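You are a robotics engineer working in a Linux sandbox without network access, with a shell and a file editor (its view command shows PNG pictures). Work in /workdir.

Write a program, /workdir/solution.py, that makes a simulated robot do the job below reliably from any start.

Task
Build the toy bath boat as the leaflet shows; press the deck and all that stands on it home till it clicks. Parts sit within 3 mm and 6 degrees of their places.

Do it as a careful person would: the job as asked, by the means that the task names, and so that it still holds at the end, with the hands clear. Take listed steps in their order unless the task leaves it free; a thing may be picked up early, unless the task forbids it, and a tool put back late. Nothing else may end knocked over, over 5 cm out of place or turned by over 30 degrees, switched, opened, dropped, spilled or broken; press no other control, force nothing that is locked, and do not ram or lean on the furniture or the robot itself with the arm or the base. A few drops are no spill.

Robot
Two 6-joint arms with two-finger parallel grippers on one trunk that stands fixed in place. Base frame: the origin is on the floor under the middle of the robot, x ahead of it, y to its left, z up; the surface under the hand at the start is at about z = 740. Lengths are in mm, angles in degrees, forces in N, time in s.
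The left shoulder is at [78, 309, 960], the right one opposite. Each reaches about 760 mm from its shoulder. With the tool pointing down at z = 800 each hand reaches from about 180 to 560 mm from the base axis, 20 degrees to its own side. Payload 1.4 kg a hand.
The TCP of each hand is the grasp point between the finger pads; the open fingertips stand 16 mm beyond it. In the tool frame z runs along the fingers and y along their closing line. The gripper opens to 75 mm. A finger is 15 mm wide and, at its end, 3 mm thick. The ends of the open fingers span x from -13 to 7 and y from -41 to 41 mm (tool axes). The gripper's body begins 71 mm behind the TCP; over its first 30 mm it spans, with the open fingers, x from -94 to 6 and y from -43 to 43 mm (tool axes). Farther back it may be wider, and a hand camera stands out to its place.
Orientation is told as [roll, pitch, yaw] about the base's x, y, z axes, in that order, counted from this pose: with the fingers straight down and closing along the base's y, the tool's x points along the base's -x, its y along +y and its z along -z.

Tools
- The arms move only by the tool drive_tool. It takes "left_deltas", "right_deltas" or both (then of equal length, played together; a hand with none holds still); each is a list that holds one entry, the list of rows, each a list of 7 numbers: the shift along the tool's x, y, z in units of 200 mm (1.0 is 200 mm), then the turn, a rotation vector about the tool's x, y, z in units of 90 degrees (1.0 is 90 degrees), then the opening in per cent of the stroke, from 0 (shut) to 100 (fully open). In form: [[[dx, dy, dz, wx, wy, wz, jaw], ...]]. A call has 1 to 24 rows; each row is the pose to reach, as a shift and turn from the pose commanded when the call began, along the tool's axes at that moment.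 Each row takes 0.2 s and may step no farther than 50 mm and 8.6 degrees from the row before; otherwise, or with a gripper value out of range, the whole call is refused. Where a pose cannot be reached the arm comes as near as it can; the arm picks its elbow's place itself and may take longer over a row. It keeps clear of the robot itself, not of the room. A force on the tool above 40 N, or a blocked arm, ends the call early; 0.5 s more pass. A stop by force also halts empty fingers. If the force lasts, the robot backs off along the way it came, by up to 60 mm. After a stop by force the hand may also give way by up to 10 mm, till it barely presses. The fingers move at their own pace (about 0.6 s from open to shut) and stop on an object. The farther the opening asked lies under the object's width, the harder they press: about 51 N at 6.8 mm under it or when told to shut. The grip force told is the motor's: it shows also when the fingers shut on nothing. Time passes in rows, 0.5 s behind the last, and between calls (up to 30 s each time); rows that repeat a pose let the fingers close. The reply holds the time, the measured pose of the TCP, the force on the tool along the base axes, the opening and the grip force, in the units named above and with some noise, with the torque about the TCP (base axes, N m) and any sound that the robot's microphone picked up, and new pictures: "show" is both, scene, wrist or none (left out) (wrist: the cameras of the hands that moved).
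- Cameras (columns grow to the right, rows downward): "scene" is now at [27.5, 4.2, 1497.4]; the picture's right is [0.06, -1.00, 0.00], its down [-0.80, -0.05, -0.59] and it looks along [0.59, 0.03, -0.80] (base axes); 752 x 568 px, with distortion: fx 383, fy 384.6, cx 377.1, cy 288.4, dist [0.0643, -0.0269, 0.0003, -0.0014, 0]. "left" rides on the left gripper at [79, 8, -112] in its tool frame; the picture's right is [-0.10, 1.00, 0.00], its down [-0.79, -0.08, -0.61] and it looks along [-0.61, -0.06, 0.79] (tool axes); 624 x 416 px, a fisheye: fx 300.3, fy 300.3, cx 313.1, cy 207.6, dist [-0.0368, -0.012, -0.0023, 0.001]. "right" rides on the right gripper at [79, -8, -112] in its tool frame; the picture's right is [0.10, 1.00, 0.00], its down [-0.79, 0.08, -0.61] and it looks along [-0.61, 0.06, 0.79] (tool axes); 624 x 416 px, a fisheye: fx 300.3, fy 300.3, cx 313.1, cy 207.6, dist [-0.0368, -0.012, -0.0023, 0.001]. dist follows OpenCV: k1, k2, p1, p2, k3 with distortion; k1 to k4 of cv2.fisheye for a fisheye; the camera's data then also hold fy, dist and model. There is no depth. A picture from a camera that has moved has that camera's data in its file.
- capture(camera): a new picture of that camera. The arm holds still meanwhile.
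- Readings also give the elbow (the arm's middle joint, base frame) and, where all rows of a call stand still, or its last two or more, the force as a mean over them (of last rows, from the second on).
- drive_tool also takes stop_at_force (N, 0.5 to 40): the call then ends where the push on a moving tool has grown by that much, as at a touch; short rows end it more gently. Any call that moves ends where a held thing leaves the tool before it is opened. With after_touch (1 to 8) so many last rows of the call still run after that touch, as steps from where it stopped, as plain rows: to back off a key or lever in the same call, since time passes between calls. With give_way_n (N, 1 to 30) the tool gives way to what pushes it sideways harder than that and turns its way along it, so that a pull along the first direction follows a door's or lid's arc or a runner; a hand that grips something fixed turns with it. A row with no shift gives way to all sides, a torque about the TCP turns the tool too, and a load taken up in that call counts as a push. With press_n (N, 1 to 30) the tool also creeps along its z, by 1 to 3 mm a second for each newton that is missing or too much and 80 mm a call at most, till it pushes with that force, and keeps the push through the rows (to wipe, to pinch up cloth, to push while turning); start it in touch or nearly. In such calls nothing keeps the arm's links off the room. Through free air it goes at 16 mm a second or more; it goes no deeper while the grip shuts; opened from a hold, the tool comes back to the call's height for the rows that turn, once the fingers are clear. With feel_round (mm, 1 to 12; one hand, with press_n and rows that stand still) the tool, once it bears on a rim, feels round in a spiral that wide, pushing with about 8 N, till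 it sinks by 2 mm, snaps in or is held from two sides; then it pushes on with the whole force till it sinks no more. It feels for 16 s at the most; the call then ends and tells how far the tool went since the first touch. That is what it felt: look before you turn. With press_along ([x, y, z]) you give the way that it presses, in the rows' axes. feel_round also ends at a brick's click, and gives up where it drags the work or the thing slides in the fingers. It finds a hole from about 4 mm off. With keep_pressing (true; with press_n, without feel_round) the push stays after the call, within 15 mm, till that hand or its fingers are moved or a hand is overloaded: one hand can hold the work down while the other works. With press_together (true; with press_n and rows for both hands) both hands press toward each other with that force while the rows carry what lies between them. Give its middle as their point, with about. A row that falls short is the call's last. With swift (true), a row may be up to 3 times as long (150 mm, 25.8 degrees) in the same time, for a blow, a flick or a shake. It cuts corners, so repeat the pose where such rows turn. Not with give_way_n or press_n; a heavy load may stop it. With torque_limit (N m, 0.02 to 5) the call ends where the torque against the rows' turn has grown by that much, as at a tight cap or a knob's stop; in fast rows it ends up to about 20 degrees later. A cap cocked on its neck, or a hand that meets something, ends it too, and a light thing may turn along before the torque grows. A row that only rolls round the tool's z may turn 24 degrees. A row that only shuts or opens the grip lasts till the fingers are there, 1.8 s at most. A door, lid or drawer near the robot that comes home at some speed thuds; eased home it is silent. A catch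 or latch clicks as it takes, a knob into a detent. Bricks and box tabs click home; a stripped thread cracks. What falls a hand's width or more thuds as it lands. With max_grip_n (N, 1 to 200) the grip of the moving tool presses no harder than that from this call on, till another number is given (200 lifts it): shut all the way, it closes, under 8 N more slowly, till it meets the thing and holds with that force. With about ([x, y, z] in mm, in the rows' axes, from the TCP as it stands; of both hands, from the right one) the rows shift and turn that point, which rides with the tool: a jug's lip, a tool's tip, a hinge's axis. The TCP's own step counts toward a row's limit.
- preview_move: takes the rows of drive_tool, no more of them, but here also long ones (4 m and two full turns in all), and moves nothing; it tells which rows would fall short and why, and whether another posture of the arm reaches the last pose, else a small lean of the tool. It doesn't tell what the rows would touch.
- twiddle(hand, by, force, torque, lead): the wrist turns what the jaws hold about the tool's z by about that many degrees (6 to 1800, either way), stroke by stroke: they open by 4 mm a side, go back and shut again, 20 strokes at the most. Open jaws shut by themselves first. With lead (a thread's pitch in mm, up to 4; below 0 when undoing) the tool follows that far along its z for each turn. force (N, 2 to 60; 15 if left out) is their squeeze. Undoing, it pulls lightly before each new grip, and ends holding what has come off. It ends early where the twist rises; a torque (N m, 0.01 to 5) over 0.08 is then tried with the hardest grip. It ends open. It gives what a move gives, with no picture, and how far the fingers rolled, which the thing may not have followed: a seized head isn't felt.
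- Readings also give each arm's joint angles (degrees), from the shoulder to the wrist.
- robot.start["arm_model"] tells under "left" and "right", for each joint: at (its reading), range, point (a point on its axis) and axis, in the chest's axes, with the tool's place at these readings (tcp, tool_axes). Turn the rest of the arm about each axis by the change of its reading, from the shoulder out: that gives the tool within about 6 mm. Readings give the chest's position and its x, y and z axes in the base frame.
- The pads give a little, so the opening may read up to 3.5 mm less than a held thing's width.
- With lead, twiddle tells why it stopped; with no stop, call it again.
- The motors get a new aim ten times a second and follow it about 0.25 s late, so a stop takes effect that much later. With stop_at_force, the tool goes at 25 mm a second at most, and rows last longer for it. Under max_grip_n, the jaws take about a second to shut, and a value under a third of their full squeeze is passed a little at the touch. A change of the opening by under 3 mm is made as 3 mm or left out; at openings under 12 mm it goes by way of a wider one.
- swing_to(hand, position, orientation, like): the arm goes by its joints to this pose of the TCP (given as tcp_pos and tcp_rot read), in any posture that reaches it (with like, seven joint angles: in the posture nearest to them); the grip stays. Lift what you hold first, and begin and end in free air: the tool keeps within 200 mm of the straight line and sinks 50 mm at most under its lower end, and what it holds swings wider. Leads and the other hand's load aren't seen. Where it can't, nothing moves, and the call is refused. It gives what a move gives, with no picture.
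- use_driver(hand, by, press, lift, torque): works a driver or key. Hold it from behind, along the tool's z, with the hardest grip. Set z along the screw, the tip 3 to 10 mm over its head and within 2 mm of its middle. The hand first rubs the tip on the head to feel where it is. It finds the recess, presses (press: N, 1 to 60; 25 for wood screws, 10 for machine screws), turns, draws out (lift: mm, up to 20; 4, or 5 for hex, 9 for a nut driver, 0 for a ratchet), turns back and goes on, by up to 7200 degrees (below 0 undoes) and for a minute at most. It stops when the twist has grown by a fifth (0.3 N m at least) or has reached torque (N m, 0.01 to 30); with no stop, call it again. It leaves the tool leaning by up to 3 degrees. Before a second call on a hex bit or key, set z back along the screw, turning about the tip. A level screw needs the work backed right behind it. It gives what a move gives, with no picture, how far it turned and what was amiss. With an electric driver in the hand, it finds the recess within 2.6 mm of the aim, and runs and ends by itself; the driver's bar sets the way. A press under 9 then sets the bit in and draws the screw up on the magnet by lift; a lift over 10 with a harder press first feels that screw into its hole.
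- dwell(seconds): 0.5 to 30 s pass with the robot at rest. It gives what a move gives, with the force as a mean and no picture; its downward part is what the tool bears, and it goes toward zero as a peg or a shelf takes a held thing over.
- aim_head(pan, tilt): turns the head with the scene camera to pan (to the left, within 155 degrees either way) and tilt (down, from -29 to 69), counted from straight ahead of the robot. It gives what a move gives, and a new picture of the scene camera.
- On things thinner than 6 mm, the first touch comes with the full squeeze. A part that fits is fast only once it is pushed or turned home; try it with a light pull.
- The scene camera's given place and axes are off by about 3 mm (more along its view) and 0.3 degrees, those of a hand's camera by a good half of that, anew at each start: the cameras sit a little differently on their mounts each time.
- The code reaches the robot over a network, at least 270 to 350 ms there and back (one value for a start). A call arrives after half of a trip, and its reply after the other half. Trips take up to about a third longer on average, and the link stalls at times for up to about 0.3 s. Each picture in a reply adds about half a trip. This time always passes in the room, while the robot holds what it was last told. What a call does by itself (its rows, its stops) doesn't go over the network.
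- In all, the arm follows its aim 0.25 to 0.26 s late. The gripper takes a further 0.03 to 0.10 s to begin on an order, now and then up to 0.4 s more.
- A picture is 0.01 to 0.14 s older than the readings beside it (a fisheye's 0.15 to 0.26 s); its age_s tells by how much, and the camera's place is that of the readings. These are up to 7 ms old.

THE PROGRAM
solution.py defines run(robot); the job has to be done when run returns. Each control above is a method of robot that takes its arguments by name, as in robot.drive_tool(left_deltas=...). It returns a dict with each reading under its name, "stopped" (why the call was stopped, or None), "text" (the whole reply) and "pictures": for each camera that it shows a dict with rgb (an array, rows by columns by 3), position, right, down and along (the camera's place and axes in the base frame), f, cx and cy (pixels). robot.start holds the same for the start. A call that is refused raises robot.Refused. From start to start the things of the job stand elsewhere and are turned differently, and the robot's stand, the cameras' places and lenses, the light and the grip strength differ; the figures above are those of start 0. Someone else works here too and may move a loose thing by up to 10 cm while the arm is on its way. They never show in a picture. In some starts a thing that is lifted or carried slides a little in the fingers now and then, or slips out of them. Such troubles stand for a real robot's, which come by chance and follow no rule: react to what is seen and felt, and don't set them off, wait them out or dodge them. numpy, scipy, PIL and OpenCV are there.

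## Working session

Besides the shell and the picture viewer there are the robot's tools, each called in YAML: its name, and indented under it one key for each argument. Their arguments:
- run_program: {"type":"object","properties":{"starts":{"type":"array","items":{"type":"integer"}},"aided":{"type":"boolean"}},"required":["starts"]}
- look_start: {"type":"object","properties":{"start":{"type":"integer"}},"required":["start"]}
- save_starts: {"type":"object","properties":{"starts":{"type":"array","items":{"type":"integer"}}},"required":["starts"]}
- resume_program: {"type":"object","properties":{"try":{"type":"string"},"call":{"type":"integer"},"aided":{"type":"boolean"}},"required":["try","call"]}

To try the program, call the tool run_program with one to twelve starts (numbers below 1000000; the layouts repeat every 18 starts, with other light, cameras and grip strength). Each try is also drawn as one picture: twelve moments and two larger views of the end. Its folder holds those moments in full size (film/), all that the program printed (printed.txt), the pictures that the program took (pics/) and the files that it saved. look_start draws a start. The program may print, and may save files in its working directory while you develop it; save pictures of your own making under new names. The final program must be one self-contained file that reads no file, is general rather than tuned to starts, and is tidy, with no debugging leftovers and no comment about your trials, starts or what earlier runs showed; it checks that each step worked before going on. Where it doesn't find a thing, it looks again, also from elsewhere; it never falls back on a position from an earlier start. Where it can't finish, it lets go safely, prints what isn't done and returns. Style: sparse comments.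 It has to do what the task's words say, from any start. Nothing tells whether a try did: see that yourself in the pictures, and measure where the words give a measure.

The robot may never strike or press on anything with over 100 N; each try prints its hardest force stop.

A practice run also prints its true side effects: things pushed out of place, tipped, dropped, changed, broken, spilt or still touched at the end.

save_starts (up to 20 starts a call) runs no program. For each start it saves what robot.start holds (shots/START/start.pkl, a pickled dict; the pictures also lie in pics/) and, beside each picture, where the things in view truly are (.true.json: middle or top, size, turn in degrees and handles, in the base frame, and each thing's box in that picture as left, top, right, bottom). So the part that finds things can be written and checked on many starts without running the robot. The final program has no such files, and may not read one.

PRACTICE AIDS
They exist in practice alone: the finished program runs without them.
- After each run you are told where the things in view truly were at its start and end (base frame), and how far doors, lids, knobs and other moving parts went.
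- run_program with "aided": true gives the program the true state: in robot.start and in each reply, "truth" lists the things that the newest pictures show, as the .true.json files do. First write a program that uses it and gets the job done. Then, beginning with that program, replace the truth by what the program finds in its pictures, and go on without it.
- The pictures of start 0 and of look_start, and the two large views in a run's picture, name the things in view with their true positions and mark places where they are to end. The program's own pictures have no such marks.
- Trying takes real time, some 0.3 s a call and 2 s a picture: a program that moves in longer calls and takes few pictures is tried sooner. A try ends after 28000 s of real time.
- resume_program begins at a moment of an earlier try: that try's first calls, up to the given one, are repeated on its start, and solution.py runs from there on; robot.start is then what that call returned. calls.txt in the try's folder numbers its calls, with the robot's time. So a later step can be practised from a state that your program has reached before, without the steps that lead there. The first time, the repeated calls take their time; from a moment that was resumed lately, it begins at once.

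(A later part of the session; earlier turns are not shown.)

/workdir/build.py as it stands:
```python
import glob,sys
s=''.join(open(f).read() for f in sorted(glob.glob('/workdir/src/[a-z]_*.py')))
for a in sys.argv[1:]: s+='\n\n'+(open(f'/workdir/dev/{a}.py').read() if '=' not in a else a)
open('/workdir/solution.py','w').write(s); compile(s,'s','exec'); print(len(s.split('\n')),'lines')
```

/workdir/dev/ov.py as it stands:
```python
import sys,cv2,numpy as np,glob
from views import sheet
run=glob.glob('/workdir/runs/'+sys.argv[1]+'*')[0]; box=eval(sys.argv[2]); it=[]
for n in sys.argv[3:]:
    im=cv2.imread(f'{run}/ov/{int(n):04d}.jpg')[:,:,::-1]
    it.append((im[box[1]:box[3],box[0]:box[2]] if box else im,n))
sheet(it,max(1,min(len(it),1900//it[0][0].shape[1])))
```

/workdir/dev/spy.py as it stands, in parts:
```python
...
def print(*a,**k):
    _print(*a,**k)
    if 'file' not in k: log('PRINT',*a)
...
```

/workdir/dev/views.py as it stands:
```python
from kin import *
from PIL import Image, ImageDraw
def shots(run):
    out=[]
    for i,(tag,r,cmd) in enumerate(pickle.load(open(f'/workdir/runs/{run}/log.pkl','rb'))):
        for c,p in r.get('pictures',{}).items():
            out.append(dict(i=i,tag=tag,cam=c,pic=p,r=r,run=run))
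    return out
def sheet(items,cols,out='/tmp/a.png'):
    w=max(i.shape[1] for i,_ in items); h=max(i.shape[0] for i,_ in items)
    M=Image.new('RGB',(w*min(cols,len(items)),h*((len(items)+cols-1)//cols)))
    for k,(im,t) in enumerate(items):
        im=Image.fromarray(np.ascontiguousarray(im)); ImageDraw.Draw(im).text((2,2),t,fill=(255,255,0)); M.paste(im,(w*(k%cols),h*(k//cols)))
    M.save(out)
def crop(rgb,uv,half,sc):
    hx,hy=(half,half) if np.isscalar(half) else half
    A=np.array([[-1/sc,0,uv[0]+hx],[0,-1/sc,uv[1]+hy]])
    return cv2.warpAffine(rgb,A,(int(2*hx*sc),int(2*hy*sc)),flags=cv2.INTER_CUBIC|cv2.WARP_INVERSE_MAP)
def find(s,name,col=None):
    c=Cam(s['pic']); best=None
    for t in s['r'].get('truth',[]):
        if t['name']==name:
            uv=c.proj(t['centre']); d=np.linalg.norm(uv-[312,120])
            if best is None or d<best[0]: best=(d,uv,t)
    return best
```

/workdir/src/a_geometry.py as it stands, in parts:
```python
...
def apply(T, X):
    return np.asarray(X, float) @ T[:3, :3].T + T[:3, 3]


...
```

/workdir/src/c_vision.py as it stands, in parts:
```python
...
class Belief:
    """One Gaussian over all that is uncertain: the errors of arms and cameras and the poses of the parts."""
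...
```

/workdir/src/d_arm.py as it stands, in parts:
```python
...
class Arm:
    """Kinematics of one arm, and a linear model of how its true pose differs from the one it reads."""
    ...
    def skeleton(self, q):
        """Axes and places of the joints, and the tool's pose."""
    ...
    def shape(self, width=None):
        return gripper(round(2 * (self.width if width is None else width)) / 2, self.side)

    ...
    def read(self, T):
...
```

```bash
cd /workdir && cat src/b_shapes.py; ls runs | tail -30
```

```text
# ---------------------------------------------------------------- shapes

def prism(outline, z0, z1):
    return np.array([(x, y, z) for z in (z0, z1) for x, y in outline], float)


def box(x0, x1, y0, y1, z0, z1):
    return prism([(x0, y0), (x1, y0), (x1, y1), (x0, y1)], z0, z1)


def lathe(profile, x=0.0, y=0.0, sides=24):
    a = np.arange(sides) * 2 * np.pi / sides
    return np.concatenate([np.c_[x + r * np.cos(a), y + r * np.sin(a), np.full(sides, z)] for r, z in profile])


def peg(x, y, r, z0, z1, bevel):
    return lathe([(r, z0), (r, z1 - bevel), (r - bevel, z1)], x, y, 16)


def plug(x, a, b, z0, z1, bevel):
    return np.r_[box(x - a, x + a, -b, b, z0, z1 - bevel),
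                 box(x - a + bevel, x + a - bevel, bevel - b, b - bevel, z1, z1)[:4]]


def soft_box(a, b, z0, z1, r, r_low=None):
    points = []
    for z, sign, rz in ((z0, -1, r if r_low is None else r_low), (z1, 1, r)):
        for e in np.radians([0, 30, 60, 90]):
            for k, (sx, sy) in enumerate(((1, 1), (-1, 1), (-1, -1), (1, -1))):
                for t in np.radians(90 * k + np.array([0, 30, 60, 90])):
                    out = r - rz + rz * np.cos(e)
                    points.append((sx * (a - r) + out * np.cos(t), sy * (b - r) + out * np.sin(t),
                                   z + sign * rz * (np.sin(e) - 1)))
    return np.array(points)


def inset(outline, d):
    P = np.array(outline, float)
    n = unit(np.roll(P, -1, 0) - P) @ [[0, 1], [-1, 0]]
    m = np.roll(n, 1, 0)
    return P + d * (n + m) / (1 + (n * m).sum(1))[:, None]


def across(points):
    return points[:, [0, 2, 1]]


class Shape:
    """A union of convex solids, each with its paint, and points sampled along their edges."""

    def __init__(self, solids, step=1.5):
        self.solids = solids
        self.planes, self.balls, volumes, rows, first = [], [], [], [], 0
        for index, (points, _) in enumerate(solids):
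            hull = ConvexHull(points)
            eq = hull.equations
            self.planes.append(eq[np.unique(eq.round(4), axis=0, return_index=True)[1]])
            volumes.append(hull.volume)
            middle = (points.min(0) + points.max(0)) / 2
            self.balls.append(np.r_[middle, np.linalg.norm(points - middle, axis=1).max()])
            for f, (corners, neighbours) in enumerate(zip(hull.simplices, hull.neighbors)):
                for k, g in enumerate(neighbours):
                    i, j = np.delete(corners, k)
                    if g > f and eq[f, :3] @ eq[g, :3] < 0.9995:
                        n = max(1, int(round(np.linalg.norm(points[i] - points[j]) / step)))
                        rows += [(index, first + i, first + j, (m + 0.5) / n, *eq[f, :3], *eq[g, :3]) for m in range(n)]
            first += len(points)
        rows = np.array(rows)
        self.balls = np.array(self.balls)
        self.corners = np.concatenate([points for points, _ in solids])
        self.paints = np.array([PAINTS.index(paint) for _, paint in solids])
        self.owner, self.ends, self.along = rows[:, 0].astype(int), rows[:, 1:3].astype(int), rows[:, 3:4]
        a, b = self.corners[self.ends[:, 0]], self.corners[self.ends[:, 1]]
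        self.points, self.tangents = a + (b - a) * self.along, unit(b - a)
        self.faces = rows[:, 4:].reshape(-1, 2, 3)
        self.sharp = (self.faces[:, 0] * self.faces[:, 1]).sum(1) < 0.4
        self.low, self.high = self.corners.min(0), self.corners.max(0)
        self.middle = (self.low + self.high) / 2
        self.radius = np.linalg.norm(self.corners - self.middle, axis=1).max()
        self.boxes = [(points.min(0), points.max(0)) for points, _ in solids]
        self.centre = np.average(self.balls[:, :3], 0, volumes)
        wrapping = ConvexHull(self.corners)
        self.extremes, self.facets, self.area = self.corners[wrapping.vertices], wrapping.equations, wrapping.area / 4
        probes = np.r_[self.extremes, self.corners, self.points]
        self.probes = probes[np.unique(np.floor(probes / 2.5), axis=0, return_index=True)[1]]

    def cast(self, origin, rays):
        """Depth, paint and surface normal where each ray first meets the shape."""
        depth, paint, normal = np.full(len(rays), np.inf), np.zeros(len(rays), int), np.zeros((len(rays), 3))
        to = self.middle - origin
        toward = np.flatnonzero(to @ to - np.maximum(rays @ to, 0) ** 2 < self.radius ** 2 + 0.1)
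        to = self.balls[:, :3] - origin
        near = (to * to).sum(1) - np.maximum(rays[toward] @ to.T, 0) ** 2 < self.balls[:, 3] ** 2 + 0.1
        for index in np.flatnonzero(near.any(0)):
            which, planes = toward[near[:, index]], self.planes[index]
            rate = rays[which] @ planes[:, :3].T
            rate[rate == 0] = 1e-12
            t = -(planes[:, :3] @ origin + planes[:, 3]) / rate
            entries = np.where(rate < 0, t, -np.inf)
            face = entries.argmax(1)
            enter = entries[np.arange(len(which)), face]
            hit = (enter < np.where(rate > 0, t, np.inf).min(1)) & (enter > 0) & (enter < depth[which])
            which = which[hit]
            depth[which], paint[which], normal[which] = enter[hit], self.paints[index], planes[face[hit], :3]
        return depth, paint, normal

    def toppled(self, R):
        """How the shape comes to rest when it is set down so turned."""
        down, heights = -R[2], -(self.facets[:, :3] @ self.centre + self.facets[:, 3])
        for _ in range(12):
            down = self.facets[(self.facets[:, :3] @ down / heights).argmax(), :3]
        return aligning(R @ down, -UP) @ R

    def distance(self, X, limit):
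        """How far the nearest of the points is from the shape (below zero inside), up to the limit."""
        X = X[((X > self.low - limit) & (X < self.high + limit)).all(1)]
        for planes, (low, high) in zip(self.planes, self.boxes) if len(X) else ():
            near = X[((X > low - limit) & (X < high + limit)).all(1)]
            if len(near):
                limit = min(limit, (near @ planes[:, :3].T + planes[:, 3]).max(1).min())
        return limit


# Colours as seen when the table is scaled to (1, 1, 1).
COLOURS = {
    "table": (0.93, 0.93, 0.93), "red": (1.0, 0.32, 0.29), "beige": (1.25, 0.98, 0.58), "white": (1.42, 1.4, 1.37),
    "black": (0.36, 0.36, 0.34), "green": (0.31, 0.7, 0.38), "blue": (0.38, 0.6, 0.98), "yellow": (1.45, 1.18, 0.38),
    "orange": (1.25, 0.68, 0.35), "steel": (0.92, 0.92, 0.9), "wood": (1.1, 0.82, 0.55), "finger": (0.44, 0.43, 0.42),
    "glass": (0.3, 0.37, 0.5),
}
PAINTS = list(COLOURS)


def clearance(a, A, b, B, limit):
    """The gap between shape a at pose A and shape b at pose B, up to the limit."""
    T = inv(A) @ B
    if np.linalg.norm(apply(T, b.middle) - a.middle) > a.radius + b.radius + limit:
        return limit
    return b.distance(apply(inv(T), a.probes), a.distance(apply(T, b.probes), limit))


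def painted(paint, *solids):
    return [(points, paint) for points in solids]


HULL_OUTLINE = np.array([(-102.3, -19.8), (-94.4, -29), (43.2, -29), (78.5, -18.9), (103.4, 0),
                         (78.5, 18.9), (43.2, 29), (-94.4, 29), (-102.3, 19.8)])


def hull_solids():
    outer, inner = HULL_OUTLINE, inset(HULL_OUTLINE, 2.9)
    solids = [prism(outer, 0, 3)]
    solids += [prism([outer[i - 1], outer[i], inner[i], inner[i - 1]], 0, 40) for i in (0, 1, 3, 4, 5, 6, 8)]
    for s, aft, fore in ((-1, 1, 2), (1, 7, 6)):
        solids += [prism([outer[i], inner[i], (x, 26.1 * s), (x, 29 * s)], 0, 40) for i, x in ((aft, -17.9), (fore, -10.3))]
        solids += [box(-17.9, -10.3, 26.1 * s, 29 * s, 0, 26.1), box(7.2, 49.2, 11.9 * s, 14.4 * s, 0, 9.6),
                   box(28.2 + 21 * s, 28.2 + 23.5 * s, -14.4, 14.4, 0, 9.6)]
    return painted("red", *solids)


def axle_solids():
    solids = painted("steel", across(lathe([(2.5, -33), (2.5, 33)], sides=12)))
    for s in (-1, 1):
        solids += painted("green", across(lathe([(22, 36.9 * s), (22, 38.9 * s)])),
                          across(lathe([(8.7, 31 * s), (8.7, 44.8 * s)], sides=12)),
                          *[box(-26.9, 26.9, 31 * s, 44.8 * s, -0.9, 0.9) @ rot("y", 22.5 + 45 * k).T for k in range(4)])
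    return solids


def ring_solids():
    section = ((6.6, 1), (7.6, 0), (13.8, 0), (16, 2.2), (16, 6.8), (13.8, 9), (7.6, 9), (6.6, 8))
    return painted("orange", *[np.array([(r * np.cos(t), r * np.sin(t), z) for t in np.radians([a, a + 18]) for r, z in section])
                               for a in range(0, 360, 18)])


# Each part upright, its origin under its middle (the axle's on its axis), x toward the bow.
SHAPES = {name: Shape(solids) for name, solids in {
    "hull": hull_solids(),
    "ballast": painted("steel", box(-20, 20, -11, 11, 0, 18)),
    "axle": axle_solids(),
    "deck": painted("beige", prism(inset(HULL_OUTLINE, 3.8), 0, 8), prism(HULL_OUTLINE, 8, 12.4),
                    plug(-17.1, 33.2, 14.2, 11, 20.8, 1), peg(-79.5, 0, 5.7, 11, 33.6, 1), peg(72.4, 0, 2.9, 11, 23.4, 0.8),
                    peg(42.2, 16.1, 2.9, 11, 19.4, 0.8), peg(42.2, -16.1, 2.9, 11, 19.4, 0.8)),
    "bollard": painted("black", lathe([(6.3, 0), (6.3, 13)]), lathe([(7.5, 12), (7.5, 14.5), (5, 15.7), (2, 16)])),
    "ring": ring_solids(),
    "cabin": painted("white", soft_box(40, 20, 0, 27.9, 2.6, 1), peg(-28.2, 0, 4.9, 27, 36.1, 1),
                     peg(-4.1, 0, 4.9, 27, 36.1, 1), plug(24.2, 7.9, 12.1, 27, 35.8, 1))
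    + painted("glass", *[across(lathe([(4, -20.1), (4, 20.1)], x, 16.4, 16)) for x in (-27.2, -9.1, 9.1, 27.2)]),
    "stack": painted("yellow", lathe([(9, 0), (9, 29)])) + painted("black", lathe([(9, 29), (9, 40)])),
    "wheelhouse": painted("blue", soft_box(13, 18, 0, 25.5, 2.3, 1), plug(0, 7.5, 11.7, 24, 32, 1))
    + painted("glass", box(0, 13.1, -12.8, 12.8, 12.7, 21.3), box(-9, 9, -18.1, 18.1, 12.7, 21.3)),
    "roof": painted("red", soft_box(15, 22, 0, 10.4, 3.7, 1), peg(0, 0, 2.8, 9, 19, 0.8)),
    "beacon": painted("green", lathe([(7.5, 0)] + [(7.5 * np.cos(e), 10.5 + 7.5 * np.sin(e)) for e in np.radians(range(0, 81, 20))])),
    "mast": painted("white", lathe([(7, 0), (7, 16.9), (4.7, 19.9)]), lathe([(4.7, 5), (4.7, 80.2)]), peg(0, 0, 3.1, 79, 90, 0.8)),
    "pennant": painted("blue", lathe([(6, 0), (6, 19), (4, 21)]), across(prism([(-5, 1.5), (-5, 19.5), (-34.3, 10.6)], -0.8, 0.8))),
    "board": painted("wood", box(-70, 70, -27.8, 27.8, 0, 9.8), *[peg(x, 0, 2.9, 9, 20, 0.8) for x in (-43, 43)]),
}.items()}

FINGERTIP = 15.5
FINGER_SECTIONS = ((FINGERTIP, -5.9, 6.7, 2.8, 0.1), (-10.8, -27.7, 6.5, 7.6, 0.6),
                   (-46.6, -65.3, 6.1, 23, 4.3), (-60.8, -65.3, 6.1, 26.3, 4.3))


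@functools.lru_cache(maxsize=None)
def gripper(width, side, whole=True):
    """The gripper at an opening, in the tool's axes; its fingers alone unless whole."""
    solids, h = [box(-9, 11.5, width / 2 - 34.6, width / 2 + 20, -72.8, -66.3)], width / 2
    for s in (-1, 1):
        cuts = [np.array([(back, s * (h + relief), z), (front, s * h, z), (front, s * (h + thick), z), (back, s * (h + relief + 3), z)])
                for z, back, front, thick, relief in FINGER_SECTIONS]
        solids += [np.concatenate(cuts[:2]), np.concatenate(cuts[1:])]
    if whole:
        solids += [box(-96, 6, -44, 44, -86, -69), box(-97, -64, -h - 8, h + 8, -70, -46), lathe([(33, -210), (33, -85)], -44, 0, 12),
                   box(-15, 70, 0, 14, -124, -112), box(78, 96, -7, 23, -138, -112), box(62, 82, -7, 23, -130, -114)]
    return Shape(painted("finger", *[points * [1, side, 1] for points in solids]), 4.0 if whole else 1.5)
011_start0
011_start1
011_start2
011_start3
011_start4
011_start5
011_start6
011_start7
011_start8
012_start10
012_start11
012_start2
012_start8
013_start11
014_start10
014_start11
014_start13
014_start17
014_start6
014_start8
015_start11
016_start0
016_start10
016_start11
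016_start2
016_start3
016_start8
017_start15
017_start21
017_start3
```

```bash
cd /workdir && grep -n "FIT axle" -A32 runs/016_start2/log.txt | cut -c1-230; echo; grep -n "FIT deck" -A32 runs/016_start0/log.txt | cut -c1-230
```

```text
109:FIT axle
110-  look 182 hand hull=0.8 axle*=0.8  held [ 2.   0.  -0.1 -0.1  0.2 -0. ] sd[0.1 0.1 0.3 0.2 0.2 0.2] true-est [-5.4  0.2 -2. ] tilt 0 yaw -180.0/0
111-  settle 187 miss 9.6
112-  look 188 hand hull=0.1 ball=0.0 axle*=0.7  held [ 2.   0.1 -0.   0.4  1.1 -0.2] sd[0.2 0.1 0.4 0.2 0.3 0.2] true-est [-5.1  0.3 -0.4] tilt 3 yaw -180.0/0
113-  settle 198 miss 8.1
114-  lower 200 left 33.7 F[-1.9  2.1 10. ] lead[ -4.2 -16.6 -32.1] at[-1.8 -7.6 32.2 -2.7  0.4  0.2]
115-  press 201 4 F[-0.6  0.   4. ] lead[ -3.4  -0.1 -11.1] at[-2.6 -8.5 33.5 -2.9  0.6  0.2]
116-  press 202 8 F[0.2 0.4 7.2] lead[ -5.6   1.  -18.6] at[-2.5 -8.9 32.6 -2.9  0.6  0.2]
117-  press 203 1.0 F[-0.5  0.4 -0.3] lead[-1.   0.1 -3.8] at[-2.8 -8.9 33.9 -2.9  0.7  0.2]
118-  look 206 hand hull=0.8 axle*=0.8  held [ 2.   0.1  0.   0.6  2.3 -0.1] sd[0.2 0.1 0.4 0.2 0.3 0.2] true-est [-5.3 -0.1 -0.9] tilt 3 yaw -180.0/-0
119-  settle 209 miss 0.7
120-  look 210 hand hull=0.8 axle*=0.6  held [ 2.1  0.2 -0.1  0.7  2.4 -0.1] sd[0.2 0.1 0.3 0.2 0.2 0.2] true-est [-5.6 -0.2 -1. ] tilt 0 yaw 179.0/-1
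121-  settle 213 miss 0.1
122-  lower 225 left 2.1 F[-1.5  0.3  3.7] lead[-0.5 -0.4 -9.5] at[ 0.1 -0.3  0.6 -0.2 -0.1 -0. ]
123-  press 226 4 F[ 0.2 -0.8  4. ] lead[-3.7  2.5 -9.5] at[ 0.2 -0.3  0.7 -0.1 -0.1 -0. ]
124-  press 227 8 F[0.3 0.2 7.1] lead[ -7.4   5.4 -18.3] at[ 0.7 -0.1  0.4 -0.1 -0.2 -0.1]
125-  press 228 1.0 F[-1.8  1.9  1.6] lead[-1.3  0.8 -2.8] at[ 0.3  0.1  0.9 -0.1 -0.1 -0.1]
126-  look 231 hand hull=0.7 stac=0.0 
127-DONE axle support 0.6161018174675731  true-est [-4.8 -0.2 -0.2] tilt 6 yaw 179.0/-0 hull  true-est [-5.4 -0.1 -0.1] tilt 0 yaw 179.0/179
128-  look 234 scene hull=0.8 
129-INSPECT deck call 234 [576.8 248.9 756.8]
130-  look 236 hand whee=0.1 
131-  found 236 deck [576.7 249.  756.8] up [-0.  0.  1.] support 0.98  true-est [-7.7 -1.   0.2] tilt 0 yaw -91.0/-92
132-PICK deck call 236 t=428.1 left at[576.7 249.  756.8] z-axis[ 0.  0. -1.] q[-1. 70. 42. 67. 90. 88.] hold(-12, 0, 18.8) pad(0.4, 0.0, 10.5) open 40.4 -> [327.9   4.  772.8] up[-0. -0.  1.] q[43. 46. 82. 53. 90. 42.]
133-  look 238 hand whee=0.4 
134-  settle 240 miss 1.3
135-  look 241 hand whee=0.2 
136-  settle 244 miss 0.7
137-  look 247 hand deck*=1.0 whee=0.3  held [1.2 0.  0.5 0.1 0.1 0.1] sd[0.4 0.1 0.2 0.4 0.3 0.1] true-est [-6.7 -0.7 -0.3] tilt 0 yaw -91.0/-92
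138-  width 26.9
139-FIT deck
140-  look 251 hand hull=0.8 axle=0.4 deck*=1.0 whee=0.4  held [ 1.1  0.1  0.5 -0.1  0.1  0. ] sd[0.3 0.1 0.2 0.3 0.2 0.1] true-est [-5.5  0.5 -0.6] tilt 1 yaw 180.0/180
141-  look 253 hand hull=0.9 ball=0.5 axle=0.4 deck*=0.9  held [ 1.1  0.   0.5 -0.1  0.2  0. ] sd[0.2 0.1 0.2 0.3 0.2 0.1] true-est [-6.1 -0.9 -0.8] tilt 1 yaw 179.0/179

133:FIT deck
134-  look 248 hand hull=0.8 deck*=1.0 whee=0.2  held [ 0.7 -0.2  0.5  0.1  0.1 -0.1] sd[0.3 0.1 0.2 0.3 0.2 0.1] true-est [-6.  -2.3 -0.6] tilt 1 yaw -179.0/-179
135-  look 250 hand hull=1.0 deck*=0.9 whee=0.1  held [ 0.8 -0.2  0.5  0.1  0.1 -0. ] sd[0.2 0.1 0.2 0.3 0.2 0.1] true-est [-6.  -3.3 -1.3] tilt 1 yaw -180.0/-180
136-  settle 255 miss 1.9
137-  look 256 hand axle=0.2 deck*=1.0 whee=0.2  held [ 0.9 -0.2  0.5  0.   0.1 -0. ] sd[0.2 0.1 0.2 0.2 0.2 0.1] true-est [-5.5 -2.3 -0.9] tilt 1 yaw -180.0/-180
138-  settle 266 miss 1.9
139-  lower 268 left 15.6 F[-1.2  0.   7.9] lead[  6.3  -4.8 -19.5] at[ 0.8 -0.4 14.  -0.1 -0.2  0. ]
140-  press 269 6 F[ 4.4 -3.3  5.3] lead[ -1.3   4.2 -16. ] at[ 0.3 -1.5 14.5 -0.6 -0.1 -0.1]
141-  press 270 12 F[-2.3  0.8  9.8] lead[ -1.6   6.6 -28.9] at[ 0.3 -5.4 12.5 -1.9  0.1  0. ]
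142-  press 271 1.0 F[-2.   2.5  0.4] lead[-0.4  1.3 -5.1] at[ 0.  -4.7 15.  -1.8  0.1 -0.2]
143-  look 274 hand hull=0.8 axle=0.3 deck*=1.0 whee=0.2  held [ 0.9 -0.1  0.5 -0.   0.1 -0. ] sd[0.2 0.1 0.1 0.2 0.1 0.1] true-est [-6.  -1.6 -1.1] tilt 1 yaw 180.0/180
144-  look 276 hand hull=0.9 axle=0.2 deck*=0.9 whee=0.2  held [ 0.9 -0.1  0.5  0.   0.1 -0. ] sd[0.2 0.1 0.1 0.2 0.1 0.1] true-est [-5.8 -2.9 -0.6] tilt 1 yaw 180.0/180
145-  settle 279 miss 0.4
146-  look 280 hand axle=0.2 deck*=0.9 whee=0.2  held [ 0.9 -0.1  0.5 -0.   0.1 -0. ] sd[0.2 0.1 0.1 0.2 0.1 0.1] true-est [-5.8 -1.8 -0.6] tilt 0 yaw -180.0/-180
147-  settle 284 miss 0.4
148-  lower 292 left 4.5 F[ 3.5 -2.2  4.8] lead[ -1.2   2.7 -10.6] at[ 0.3  0.5  3.   0.3 -0.1  0.1]
149-  press 293 6 F[ 1.4 -0.9  5.8] lead[ -1.5   5.  -15.1] at[-0.2 -0.1  2.6  0.1 -0.1  0.1]
150-  press 294 12 F[ 2.  -1.8 12.6] lead[ -2.3  11.3 -29.9] at[ 0.2 -0.2  1.7 -0.  -0.1 -0. ]
151-  press 295 18 F[-1.3  1.1 16.2] lead[ -4.7  17.4 -44.6] at[ 0.2 -0.3  0.7 -0.2 -0.1 -0. ]
152-   !! call 296 None ['heard: snap']
153-  press 296 24 F[-1.6  0.4 22.6] lead[ -7.3  23.3 -58.8] at[-0.1 -0.8 -0.8 -0.4 -0.1 -0.1]
154-  press 297 1.0 F[ 1.9 -2.5  1.1] lead[-1.3  2.4 -5.5] at[-1.2  1.   2.1 -0.  -0.1 -0.1]
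155-  look 300 hand axle=0.2 whee=0.2 
156-DONE deck support 0.9285902734961331  true-est [-5.2 -2.4  0.1] tilt 0 yaw 179.0/179 hull  true-est [-5.4 -2.5  0.4] tilt 0 yaw 179.0/179
157-  look 303 scene hull=0.7 
158-INSPECT bollard call 303 [398.9 186.4 748. ]
159-  look 305 hand hull=0.6 axle=0.1 whee=0.2 mast=0.4 
160-  found 305 bollard [399.  186.4 748. ] up [-0. -0.  1.] support 0.97  true-est [-6.  -3.4  0. ] tilt 0 yaw 130.0/3
161-PICK bollard call 305 t=515.3 left at[399.  186.4 748. ] z-axis[-0. -0. -1.] q[ 26.  35. 113.  32.  90. -92.] hold(0, 0, 13) pad(0.0, 0.0, 5.5) open 27.0 -> [285.9 -19.9 785.7] up[-0. -0.  1.] q[50. 41. 90. 49. 90. 49.]
162-  look 307 hand mast=0.2 
163-  settle 309 miss 1.4
164-  look 310 hand hull=0.9 mast=0.2 
165-  settle 313 miss 0.8
```

```bash
cd /workdir && grep -n "leant" -B14 -A8 runs/016_start2/log.txt | cut -c1-260; ls runs/016_start2; head -5 runs/016_start2/calls.txt | cut -c1-300
```

```text
347-  lower 667 left 1.8 F[-1.   0.1  3.9] lead[-1.6 -0.1 -9.2] 
348-  look 670 hand hull=0.9 axle=0.2 
349-INSPECT stack call 670 [350.4 162.  748.9]
350-  look 672 hand hull=0.9 axle=0.2 boll=0.5 boll=0.1 whee=0.1 
351-  found 672 stack [350.6 161.9 748.9] up [ 1.   0.1 -0. ] support 0.7  true-est [-5.6  0.1  0.1] tilt 90 yaw 120.0/-60
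352-PICK stack call 672 t=1163.5 right at[350.6 161.9 748.9] z-axis[ 0.6  0.4 -0.7] q[ 64.  49.  98.  -6. 113.  25.] hold(0, 0, 35) pad(0.4, 0.0, 10.5) open 30.0 -> [350. 160. 740.] up[0. 0. 1.] q[  74.   68.   63.   41.  134. -102.]
353-  look 677 hand hull=0.1 axle=0.1 whee=0.3 
354-  settle 679 miss 1.5
355-  look 680 hand hull=0.3 axle=0.1 deck=0.4 whee=0.4 mast=0.5 
356-  settle 683 miss 0.9
357-  look 686 hand hull=0.3 axle=0.1 deck=0.3 stac*=0.8 whee=0.2 mast=0.5  held [ 1.   0.2 -0.1 -0.3 -0.3 -0.1] sd[0.7 0.3 0.9 0.5 0.4 0.5] true-est [-6.5 -0.4  0.2] tilt 90 yaw 120.0/-62
358-  width 16.8
359-  look 690 hand hull=0.8 axle=0.2 boll=0.4 boll=0.3 stac*=0.5  held [ 1.   0.2 -0.  -0.2 -0.2 -0.1] sd[0.7 0.2 0.8 0.5 0.4 0.5] true-est [-6.2 -0.2 -1.2] tilt 1 yaw -176.0/165
360-  settle 692 miss 1.2
361:   !! call 697 None ['the right wrist leant on something, up to 4 N']
362-  lower 697 left 3.2 F[0.9 2.4 0.7] lead[-2.8 -4.1 -9.4] 
363-  look 700 hand hull=0.9 axle=0.1 boll=0.4 boll=0.3 
364-INSPECT stack call 700 [352.5 162.9 760. ]
365-  look 703 hand axle=0.4 whee=0.4 
366-  found 703 stack [353.6 163.6 760. ] up [0. 0. 1.] support 0.91  true-est [-6.6 -1.6 -0. ] tilt 0 yaw -176.0/165
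367-PICK stack call 703 t=1228.8 left at[353.6 163.6 760. ] z-axis[-0. -0. -1.] q[ 24.  35. 108.  38.  90.   9.] hold(0, 0, 35) pad(0.0, 0.0, 5.5) open 30.0 -> [373.1   4.7 815.3] up[0. 0. 1.] q[40. 48. 66. 67. 90. 40.]
368-  look 707 hand hull=0.8 axle=0.2 boll=0.4 boll=0.1 
369-  settle 710 miss 2.7
calls.txt
film
film.png
log.txt
ov
pics
printed.txt
solution.py
1 0.2 s capture
2 0.8 s capture
3 2.7 s aim_head
4 8.1 s drive_tool
5 13.9 s drive_tool
```

```bash
cd /workdir && for r in runs/016_start* runs/014_start*; do echo $r; grep -B5 "DONE axle" $r/log.txt | cut -c1-170 | grep -E "DONE|press .* 1.0"; done; grep -A1 -E "^(FIT|DONE)" runs/016_start11/log.txt | head -0; ls runs/016_start2/film
```

```text
runs/016_start0
  press 196 1.0 F[-3.7  3.8  1.3] lead[-1.  -0.2 -3. ] at[ 0.1  0.4  0.6 -0.1 -0.3 -0. ]
DONE axle support 0.27935754236667243  true-est [-5.7 -3.8  0.3] tilt 10 yaw -180.0/0 hull  true-est [-6.2 -2.7  0.2] tilt 0 yaw -180.0/-180
runs/016_start10
  press 160 1.0 F[0.6 0.8 1.2] lead[-1.4 -0.1 -3.3] at[-0.6  0.6  0.7  0.2  0.2  0.1]
DONE axle support 0.5290111027221641  true-est [-2.1 -0.5 -0.1] tilt 11 yaw 180.0/180 hull  true-est [-1.2 -0.   0. ] tilt 0 yaw 180.0/180
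runs/016_start11
  press 225 1.0 F[-2.7  1.7  1.5] lead[-1.8  0.4 -3.3] at[-0.4 -0.   0.4 -0.1 -0.1 -0. ]
DONE axle support 0.5095242528754748  true-est [-1.8  0.  -0.1] tilt 12 yaw -180.0/0 hull  true-est [-1.6  0.9 -0. ] tilt 0 yaw -180.0/-180
runs/016_start2
  press 228 1.0 F[-1.8  1.9  1.6] lead[-1.3  0.8 -2.8] at[ 0.3  0.1  0.9 -0.1 -0.1 -0.1]
DONE axle support 0.6161018174675731  true-est [-4.8 -0.2 -0.2] tilt 6 yaw 179.0/-0 hull  true-est [-5.4 -0.1 -0.1] tilt 0 yaw 179.0/179
runs/016_start3
  press 205 1.0 F[-0.8 -0.7  1. ] lead[-1.3 -0.1 -3. ] at[-0.2  0.4  0.8  0.  -0.1 -0. ]
DONE axle support 0.5546043002653535  true-est [ 1.1 -0.3 -0. ] tilt 4 yaw -179.0/1 hull  true-est [ 0.5 -0.4  0. ] tilt 0 yaw -179.0/-180
runs/016_start8
  press 212 1.0 F[0.2 0.8 0.6] lead[-1.2  0.1 -3. ] at[ 0.2  0.9  1.   0.2  0.2 -0.1]
DONE axle support 0.5766414660591778  true-est [-1.3 -1.3  0.1] tilt 1 yaw 1.0/1 hull  true-est [-1.  -1.3  0.1] tilt 0 yaw -179.0/-180
runs/014_start10
runs/014_start11
runs/014_start13
runs/014_start17
runs/014_start6
runs/014_start8
00_0s.png
01_71s.png
02_156s.png
03_302s.png
04_530s.png
05_700s.png
06_857s.png
07_1083s.png
08_1389s.png
09_1648s.png
10_1852s.png
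11_2027s.png
```

```bash
cd /workdir/dev && python ov.py 016_start0 None 250 256 274 280 && echo ok
```

```text
ok
```

View /tmp/a.png

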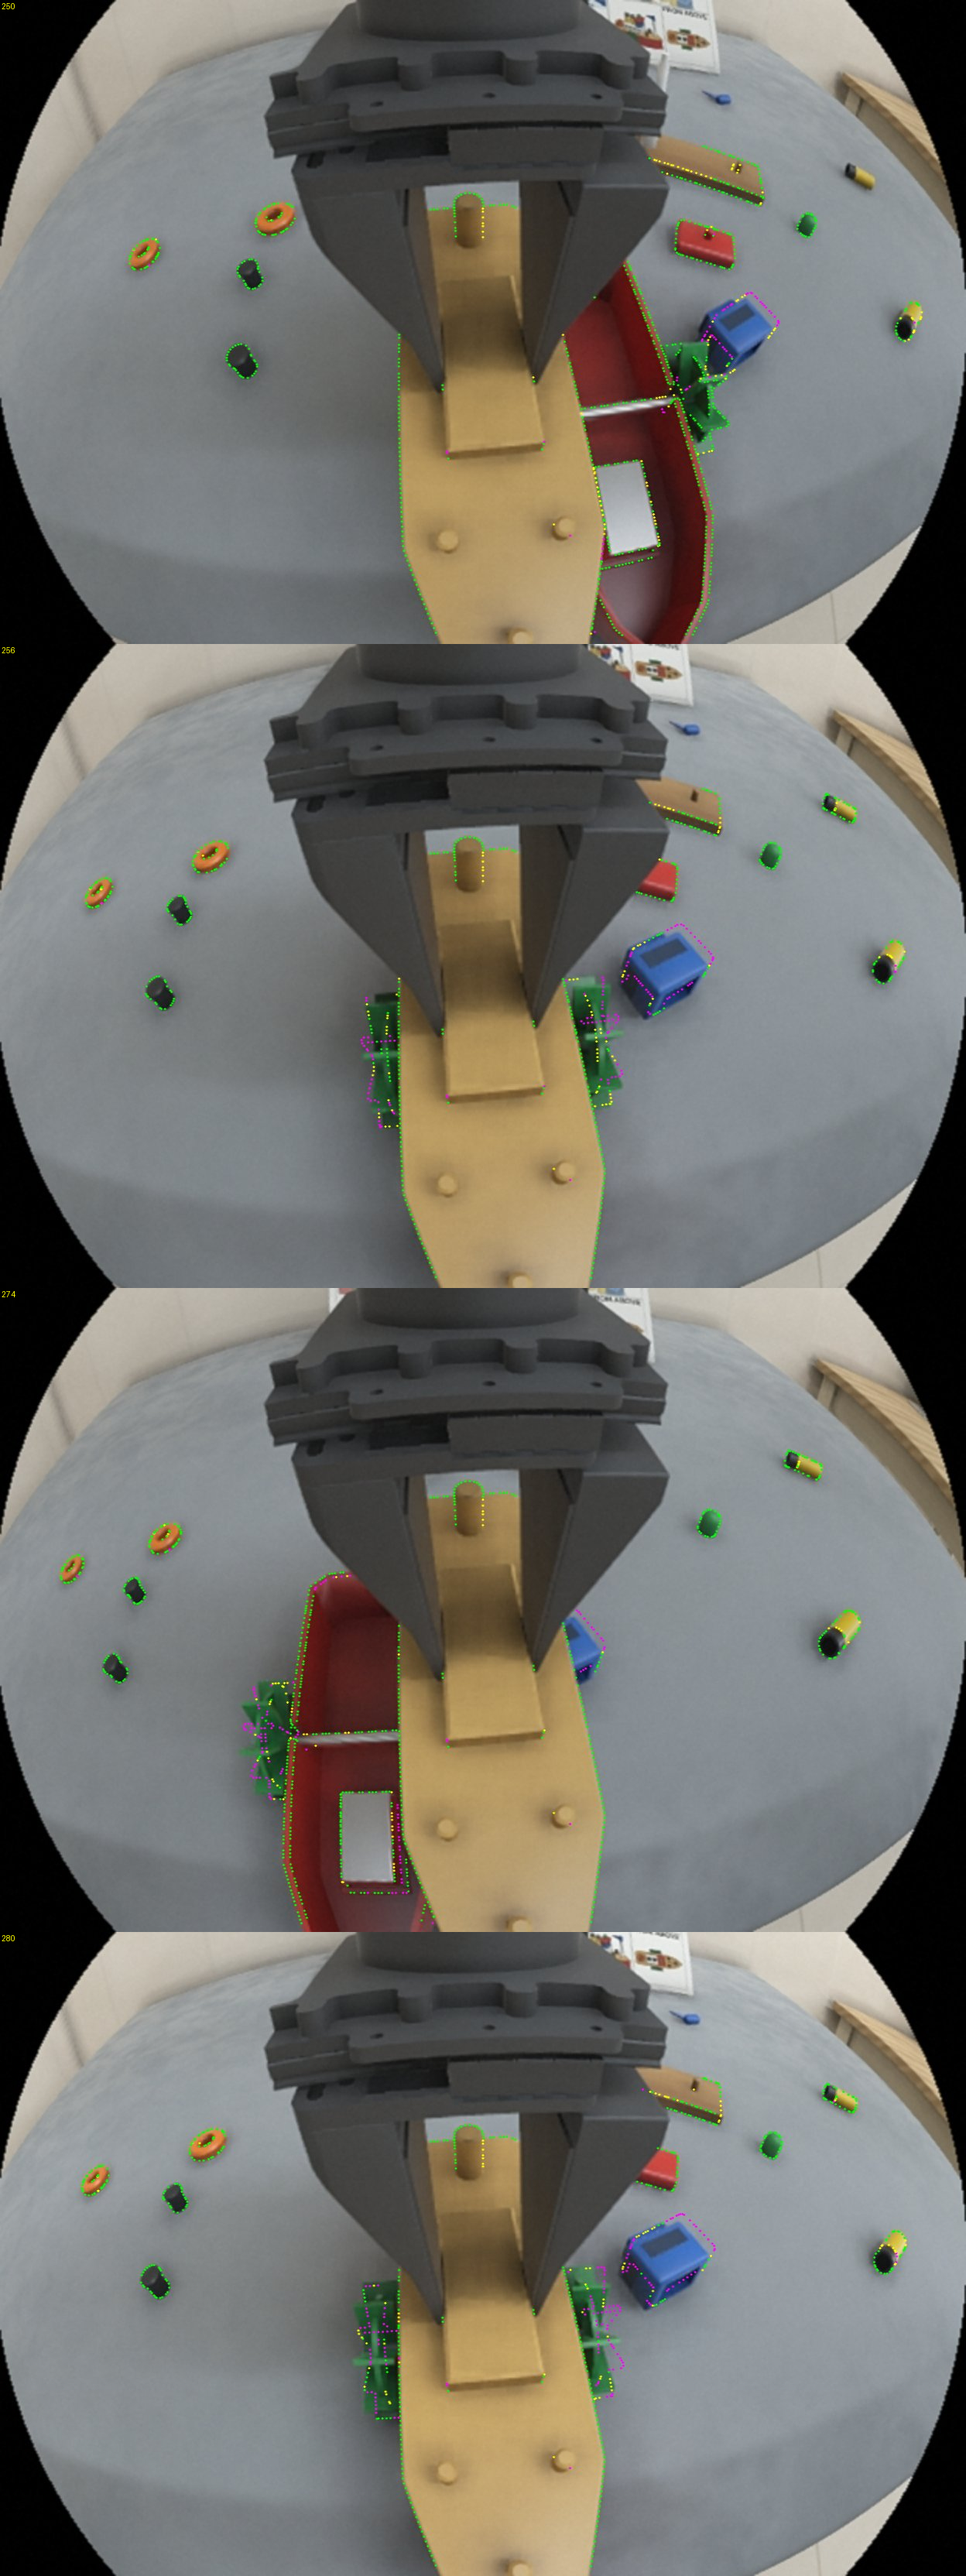

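```bash
cd /workdir && python build.py spy && cd dev && cat lib.py | head -20 && cat > t30.py <<'E'
import numpy as np
exec(open('/workdir/dev/lib.py').read())
np.set_printoptions(precision=1,suppress=True)
b=Belief(); a=Arm('right',b); a.width=17
q=np.array([74,68,63,41,134,-102.])
ax,pl,T=a.skeleton(q); print(pl); print(T)
print(apply(T,a.shape(17).extremes)[:,2].min(), )
for s in a.shape(17).solids: P=apply(T,s[0]); print(P.min(0),P.max(0))
E
python t30.py; grep -n "STEP" ../runs/016_start2/log.txt | head -20; grep -E "^(DONE|FIT)" ../runs/016_start2/log.txt | cut -c1-40 | tr '\n' ';'; python ov.py 016_start2 None 690
```

```text
2082 lines
import glob,pickle,os
for _f in sorted(glob.glob('/workdir/src/[a-z]_*.py')):
    exec(compile(open(_f).read(),_f,'exec'))
np.set_printoptions(precision=2,suppress=True,linewidth=170)
[[  60.  -300.   960. ]
 [  65.5 -280.8  960. ]
 [ 133.   -45.5 1058.9]
 [ 194.8  170.1  943.4]
 [ 197.6  180.   870.2]
 [ 222.   176.7  845.2]]
[[  0.7  -0.1   0.7 344.4]
 [ -0.1  -1.   -0.1 160.3]
 [  0.7   0.   -0.7 782.6]
 [  0.    0.    0.    1. ]]
747.1608387170671
[284.  139.8 823.3] [310.1 196.3 842.7]
[315.7 144.8 767.5] [358.8 154.7 794.9]
[253.9 131.1 770. ] [340.4 159.1 830.4]
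[318.5 166.7 767.3] [361.4 176.8 794.8]
[257.6 169.2 769.8] [343.5 200.1 830.1]
[211.  122.8 764.1] [306.3 220.5 848.4]
[225.  153.9 747.2] [269.3 191.8 787.6]
[143.9 139.5 789.1] [277.5 216.9 924.5]
[247.6 164.9 851.7] [317.8 187.3 920. ]
[302.7 155.7 916.9] [337.3 189.5 948.3]
[296.9 157.1 907.1] [326.1 190.1 932.8]
FIT ballast;DONE ballast support 0.9116981068488449 ;FIT axle;DONE axle support 0.6161018174675731  tr;FIT deck;DONE deck support 0.8391438684995418  tr;FIT port bollard;DONE port bollard support 0.753543922616;FIT starboard bollard;FIT starboard bollard;FIT starboard bollard;DONE starboard bollard support 0.7695353;FIT lower ring;DONE lower ring support 0.96103896103896;FIT upper ring;DONE upper ring support 0.80267644836372;FIT cabin;DONE cabin support 0.8326633917754184  t;FIT aft stack;DONE aft stack support 0.730468650820562;FIT fore stack;DONE fore stack support 0.70633999306497;FIT wheelhouse;DONE wheelhouse support 0.89121909902483;FIT roof;DONE roof support 0.8802856451941594  tr;FIT beacon;DONE beacon support 0.9854170040197955  ;FIT mast;DONE mast support 0.8163939363398788  tr;FIT pennant;DONE pennant support 0.8754863813229572 ;
```

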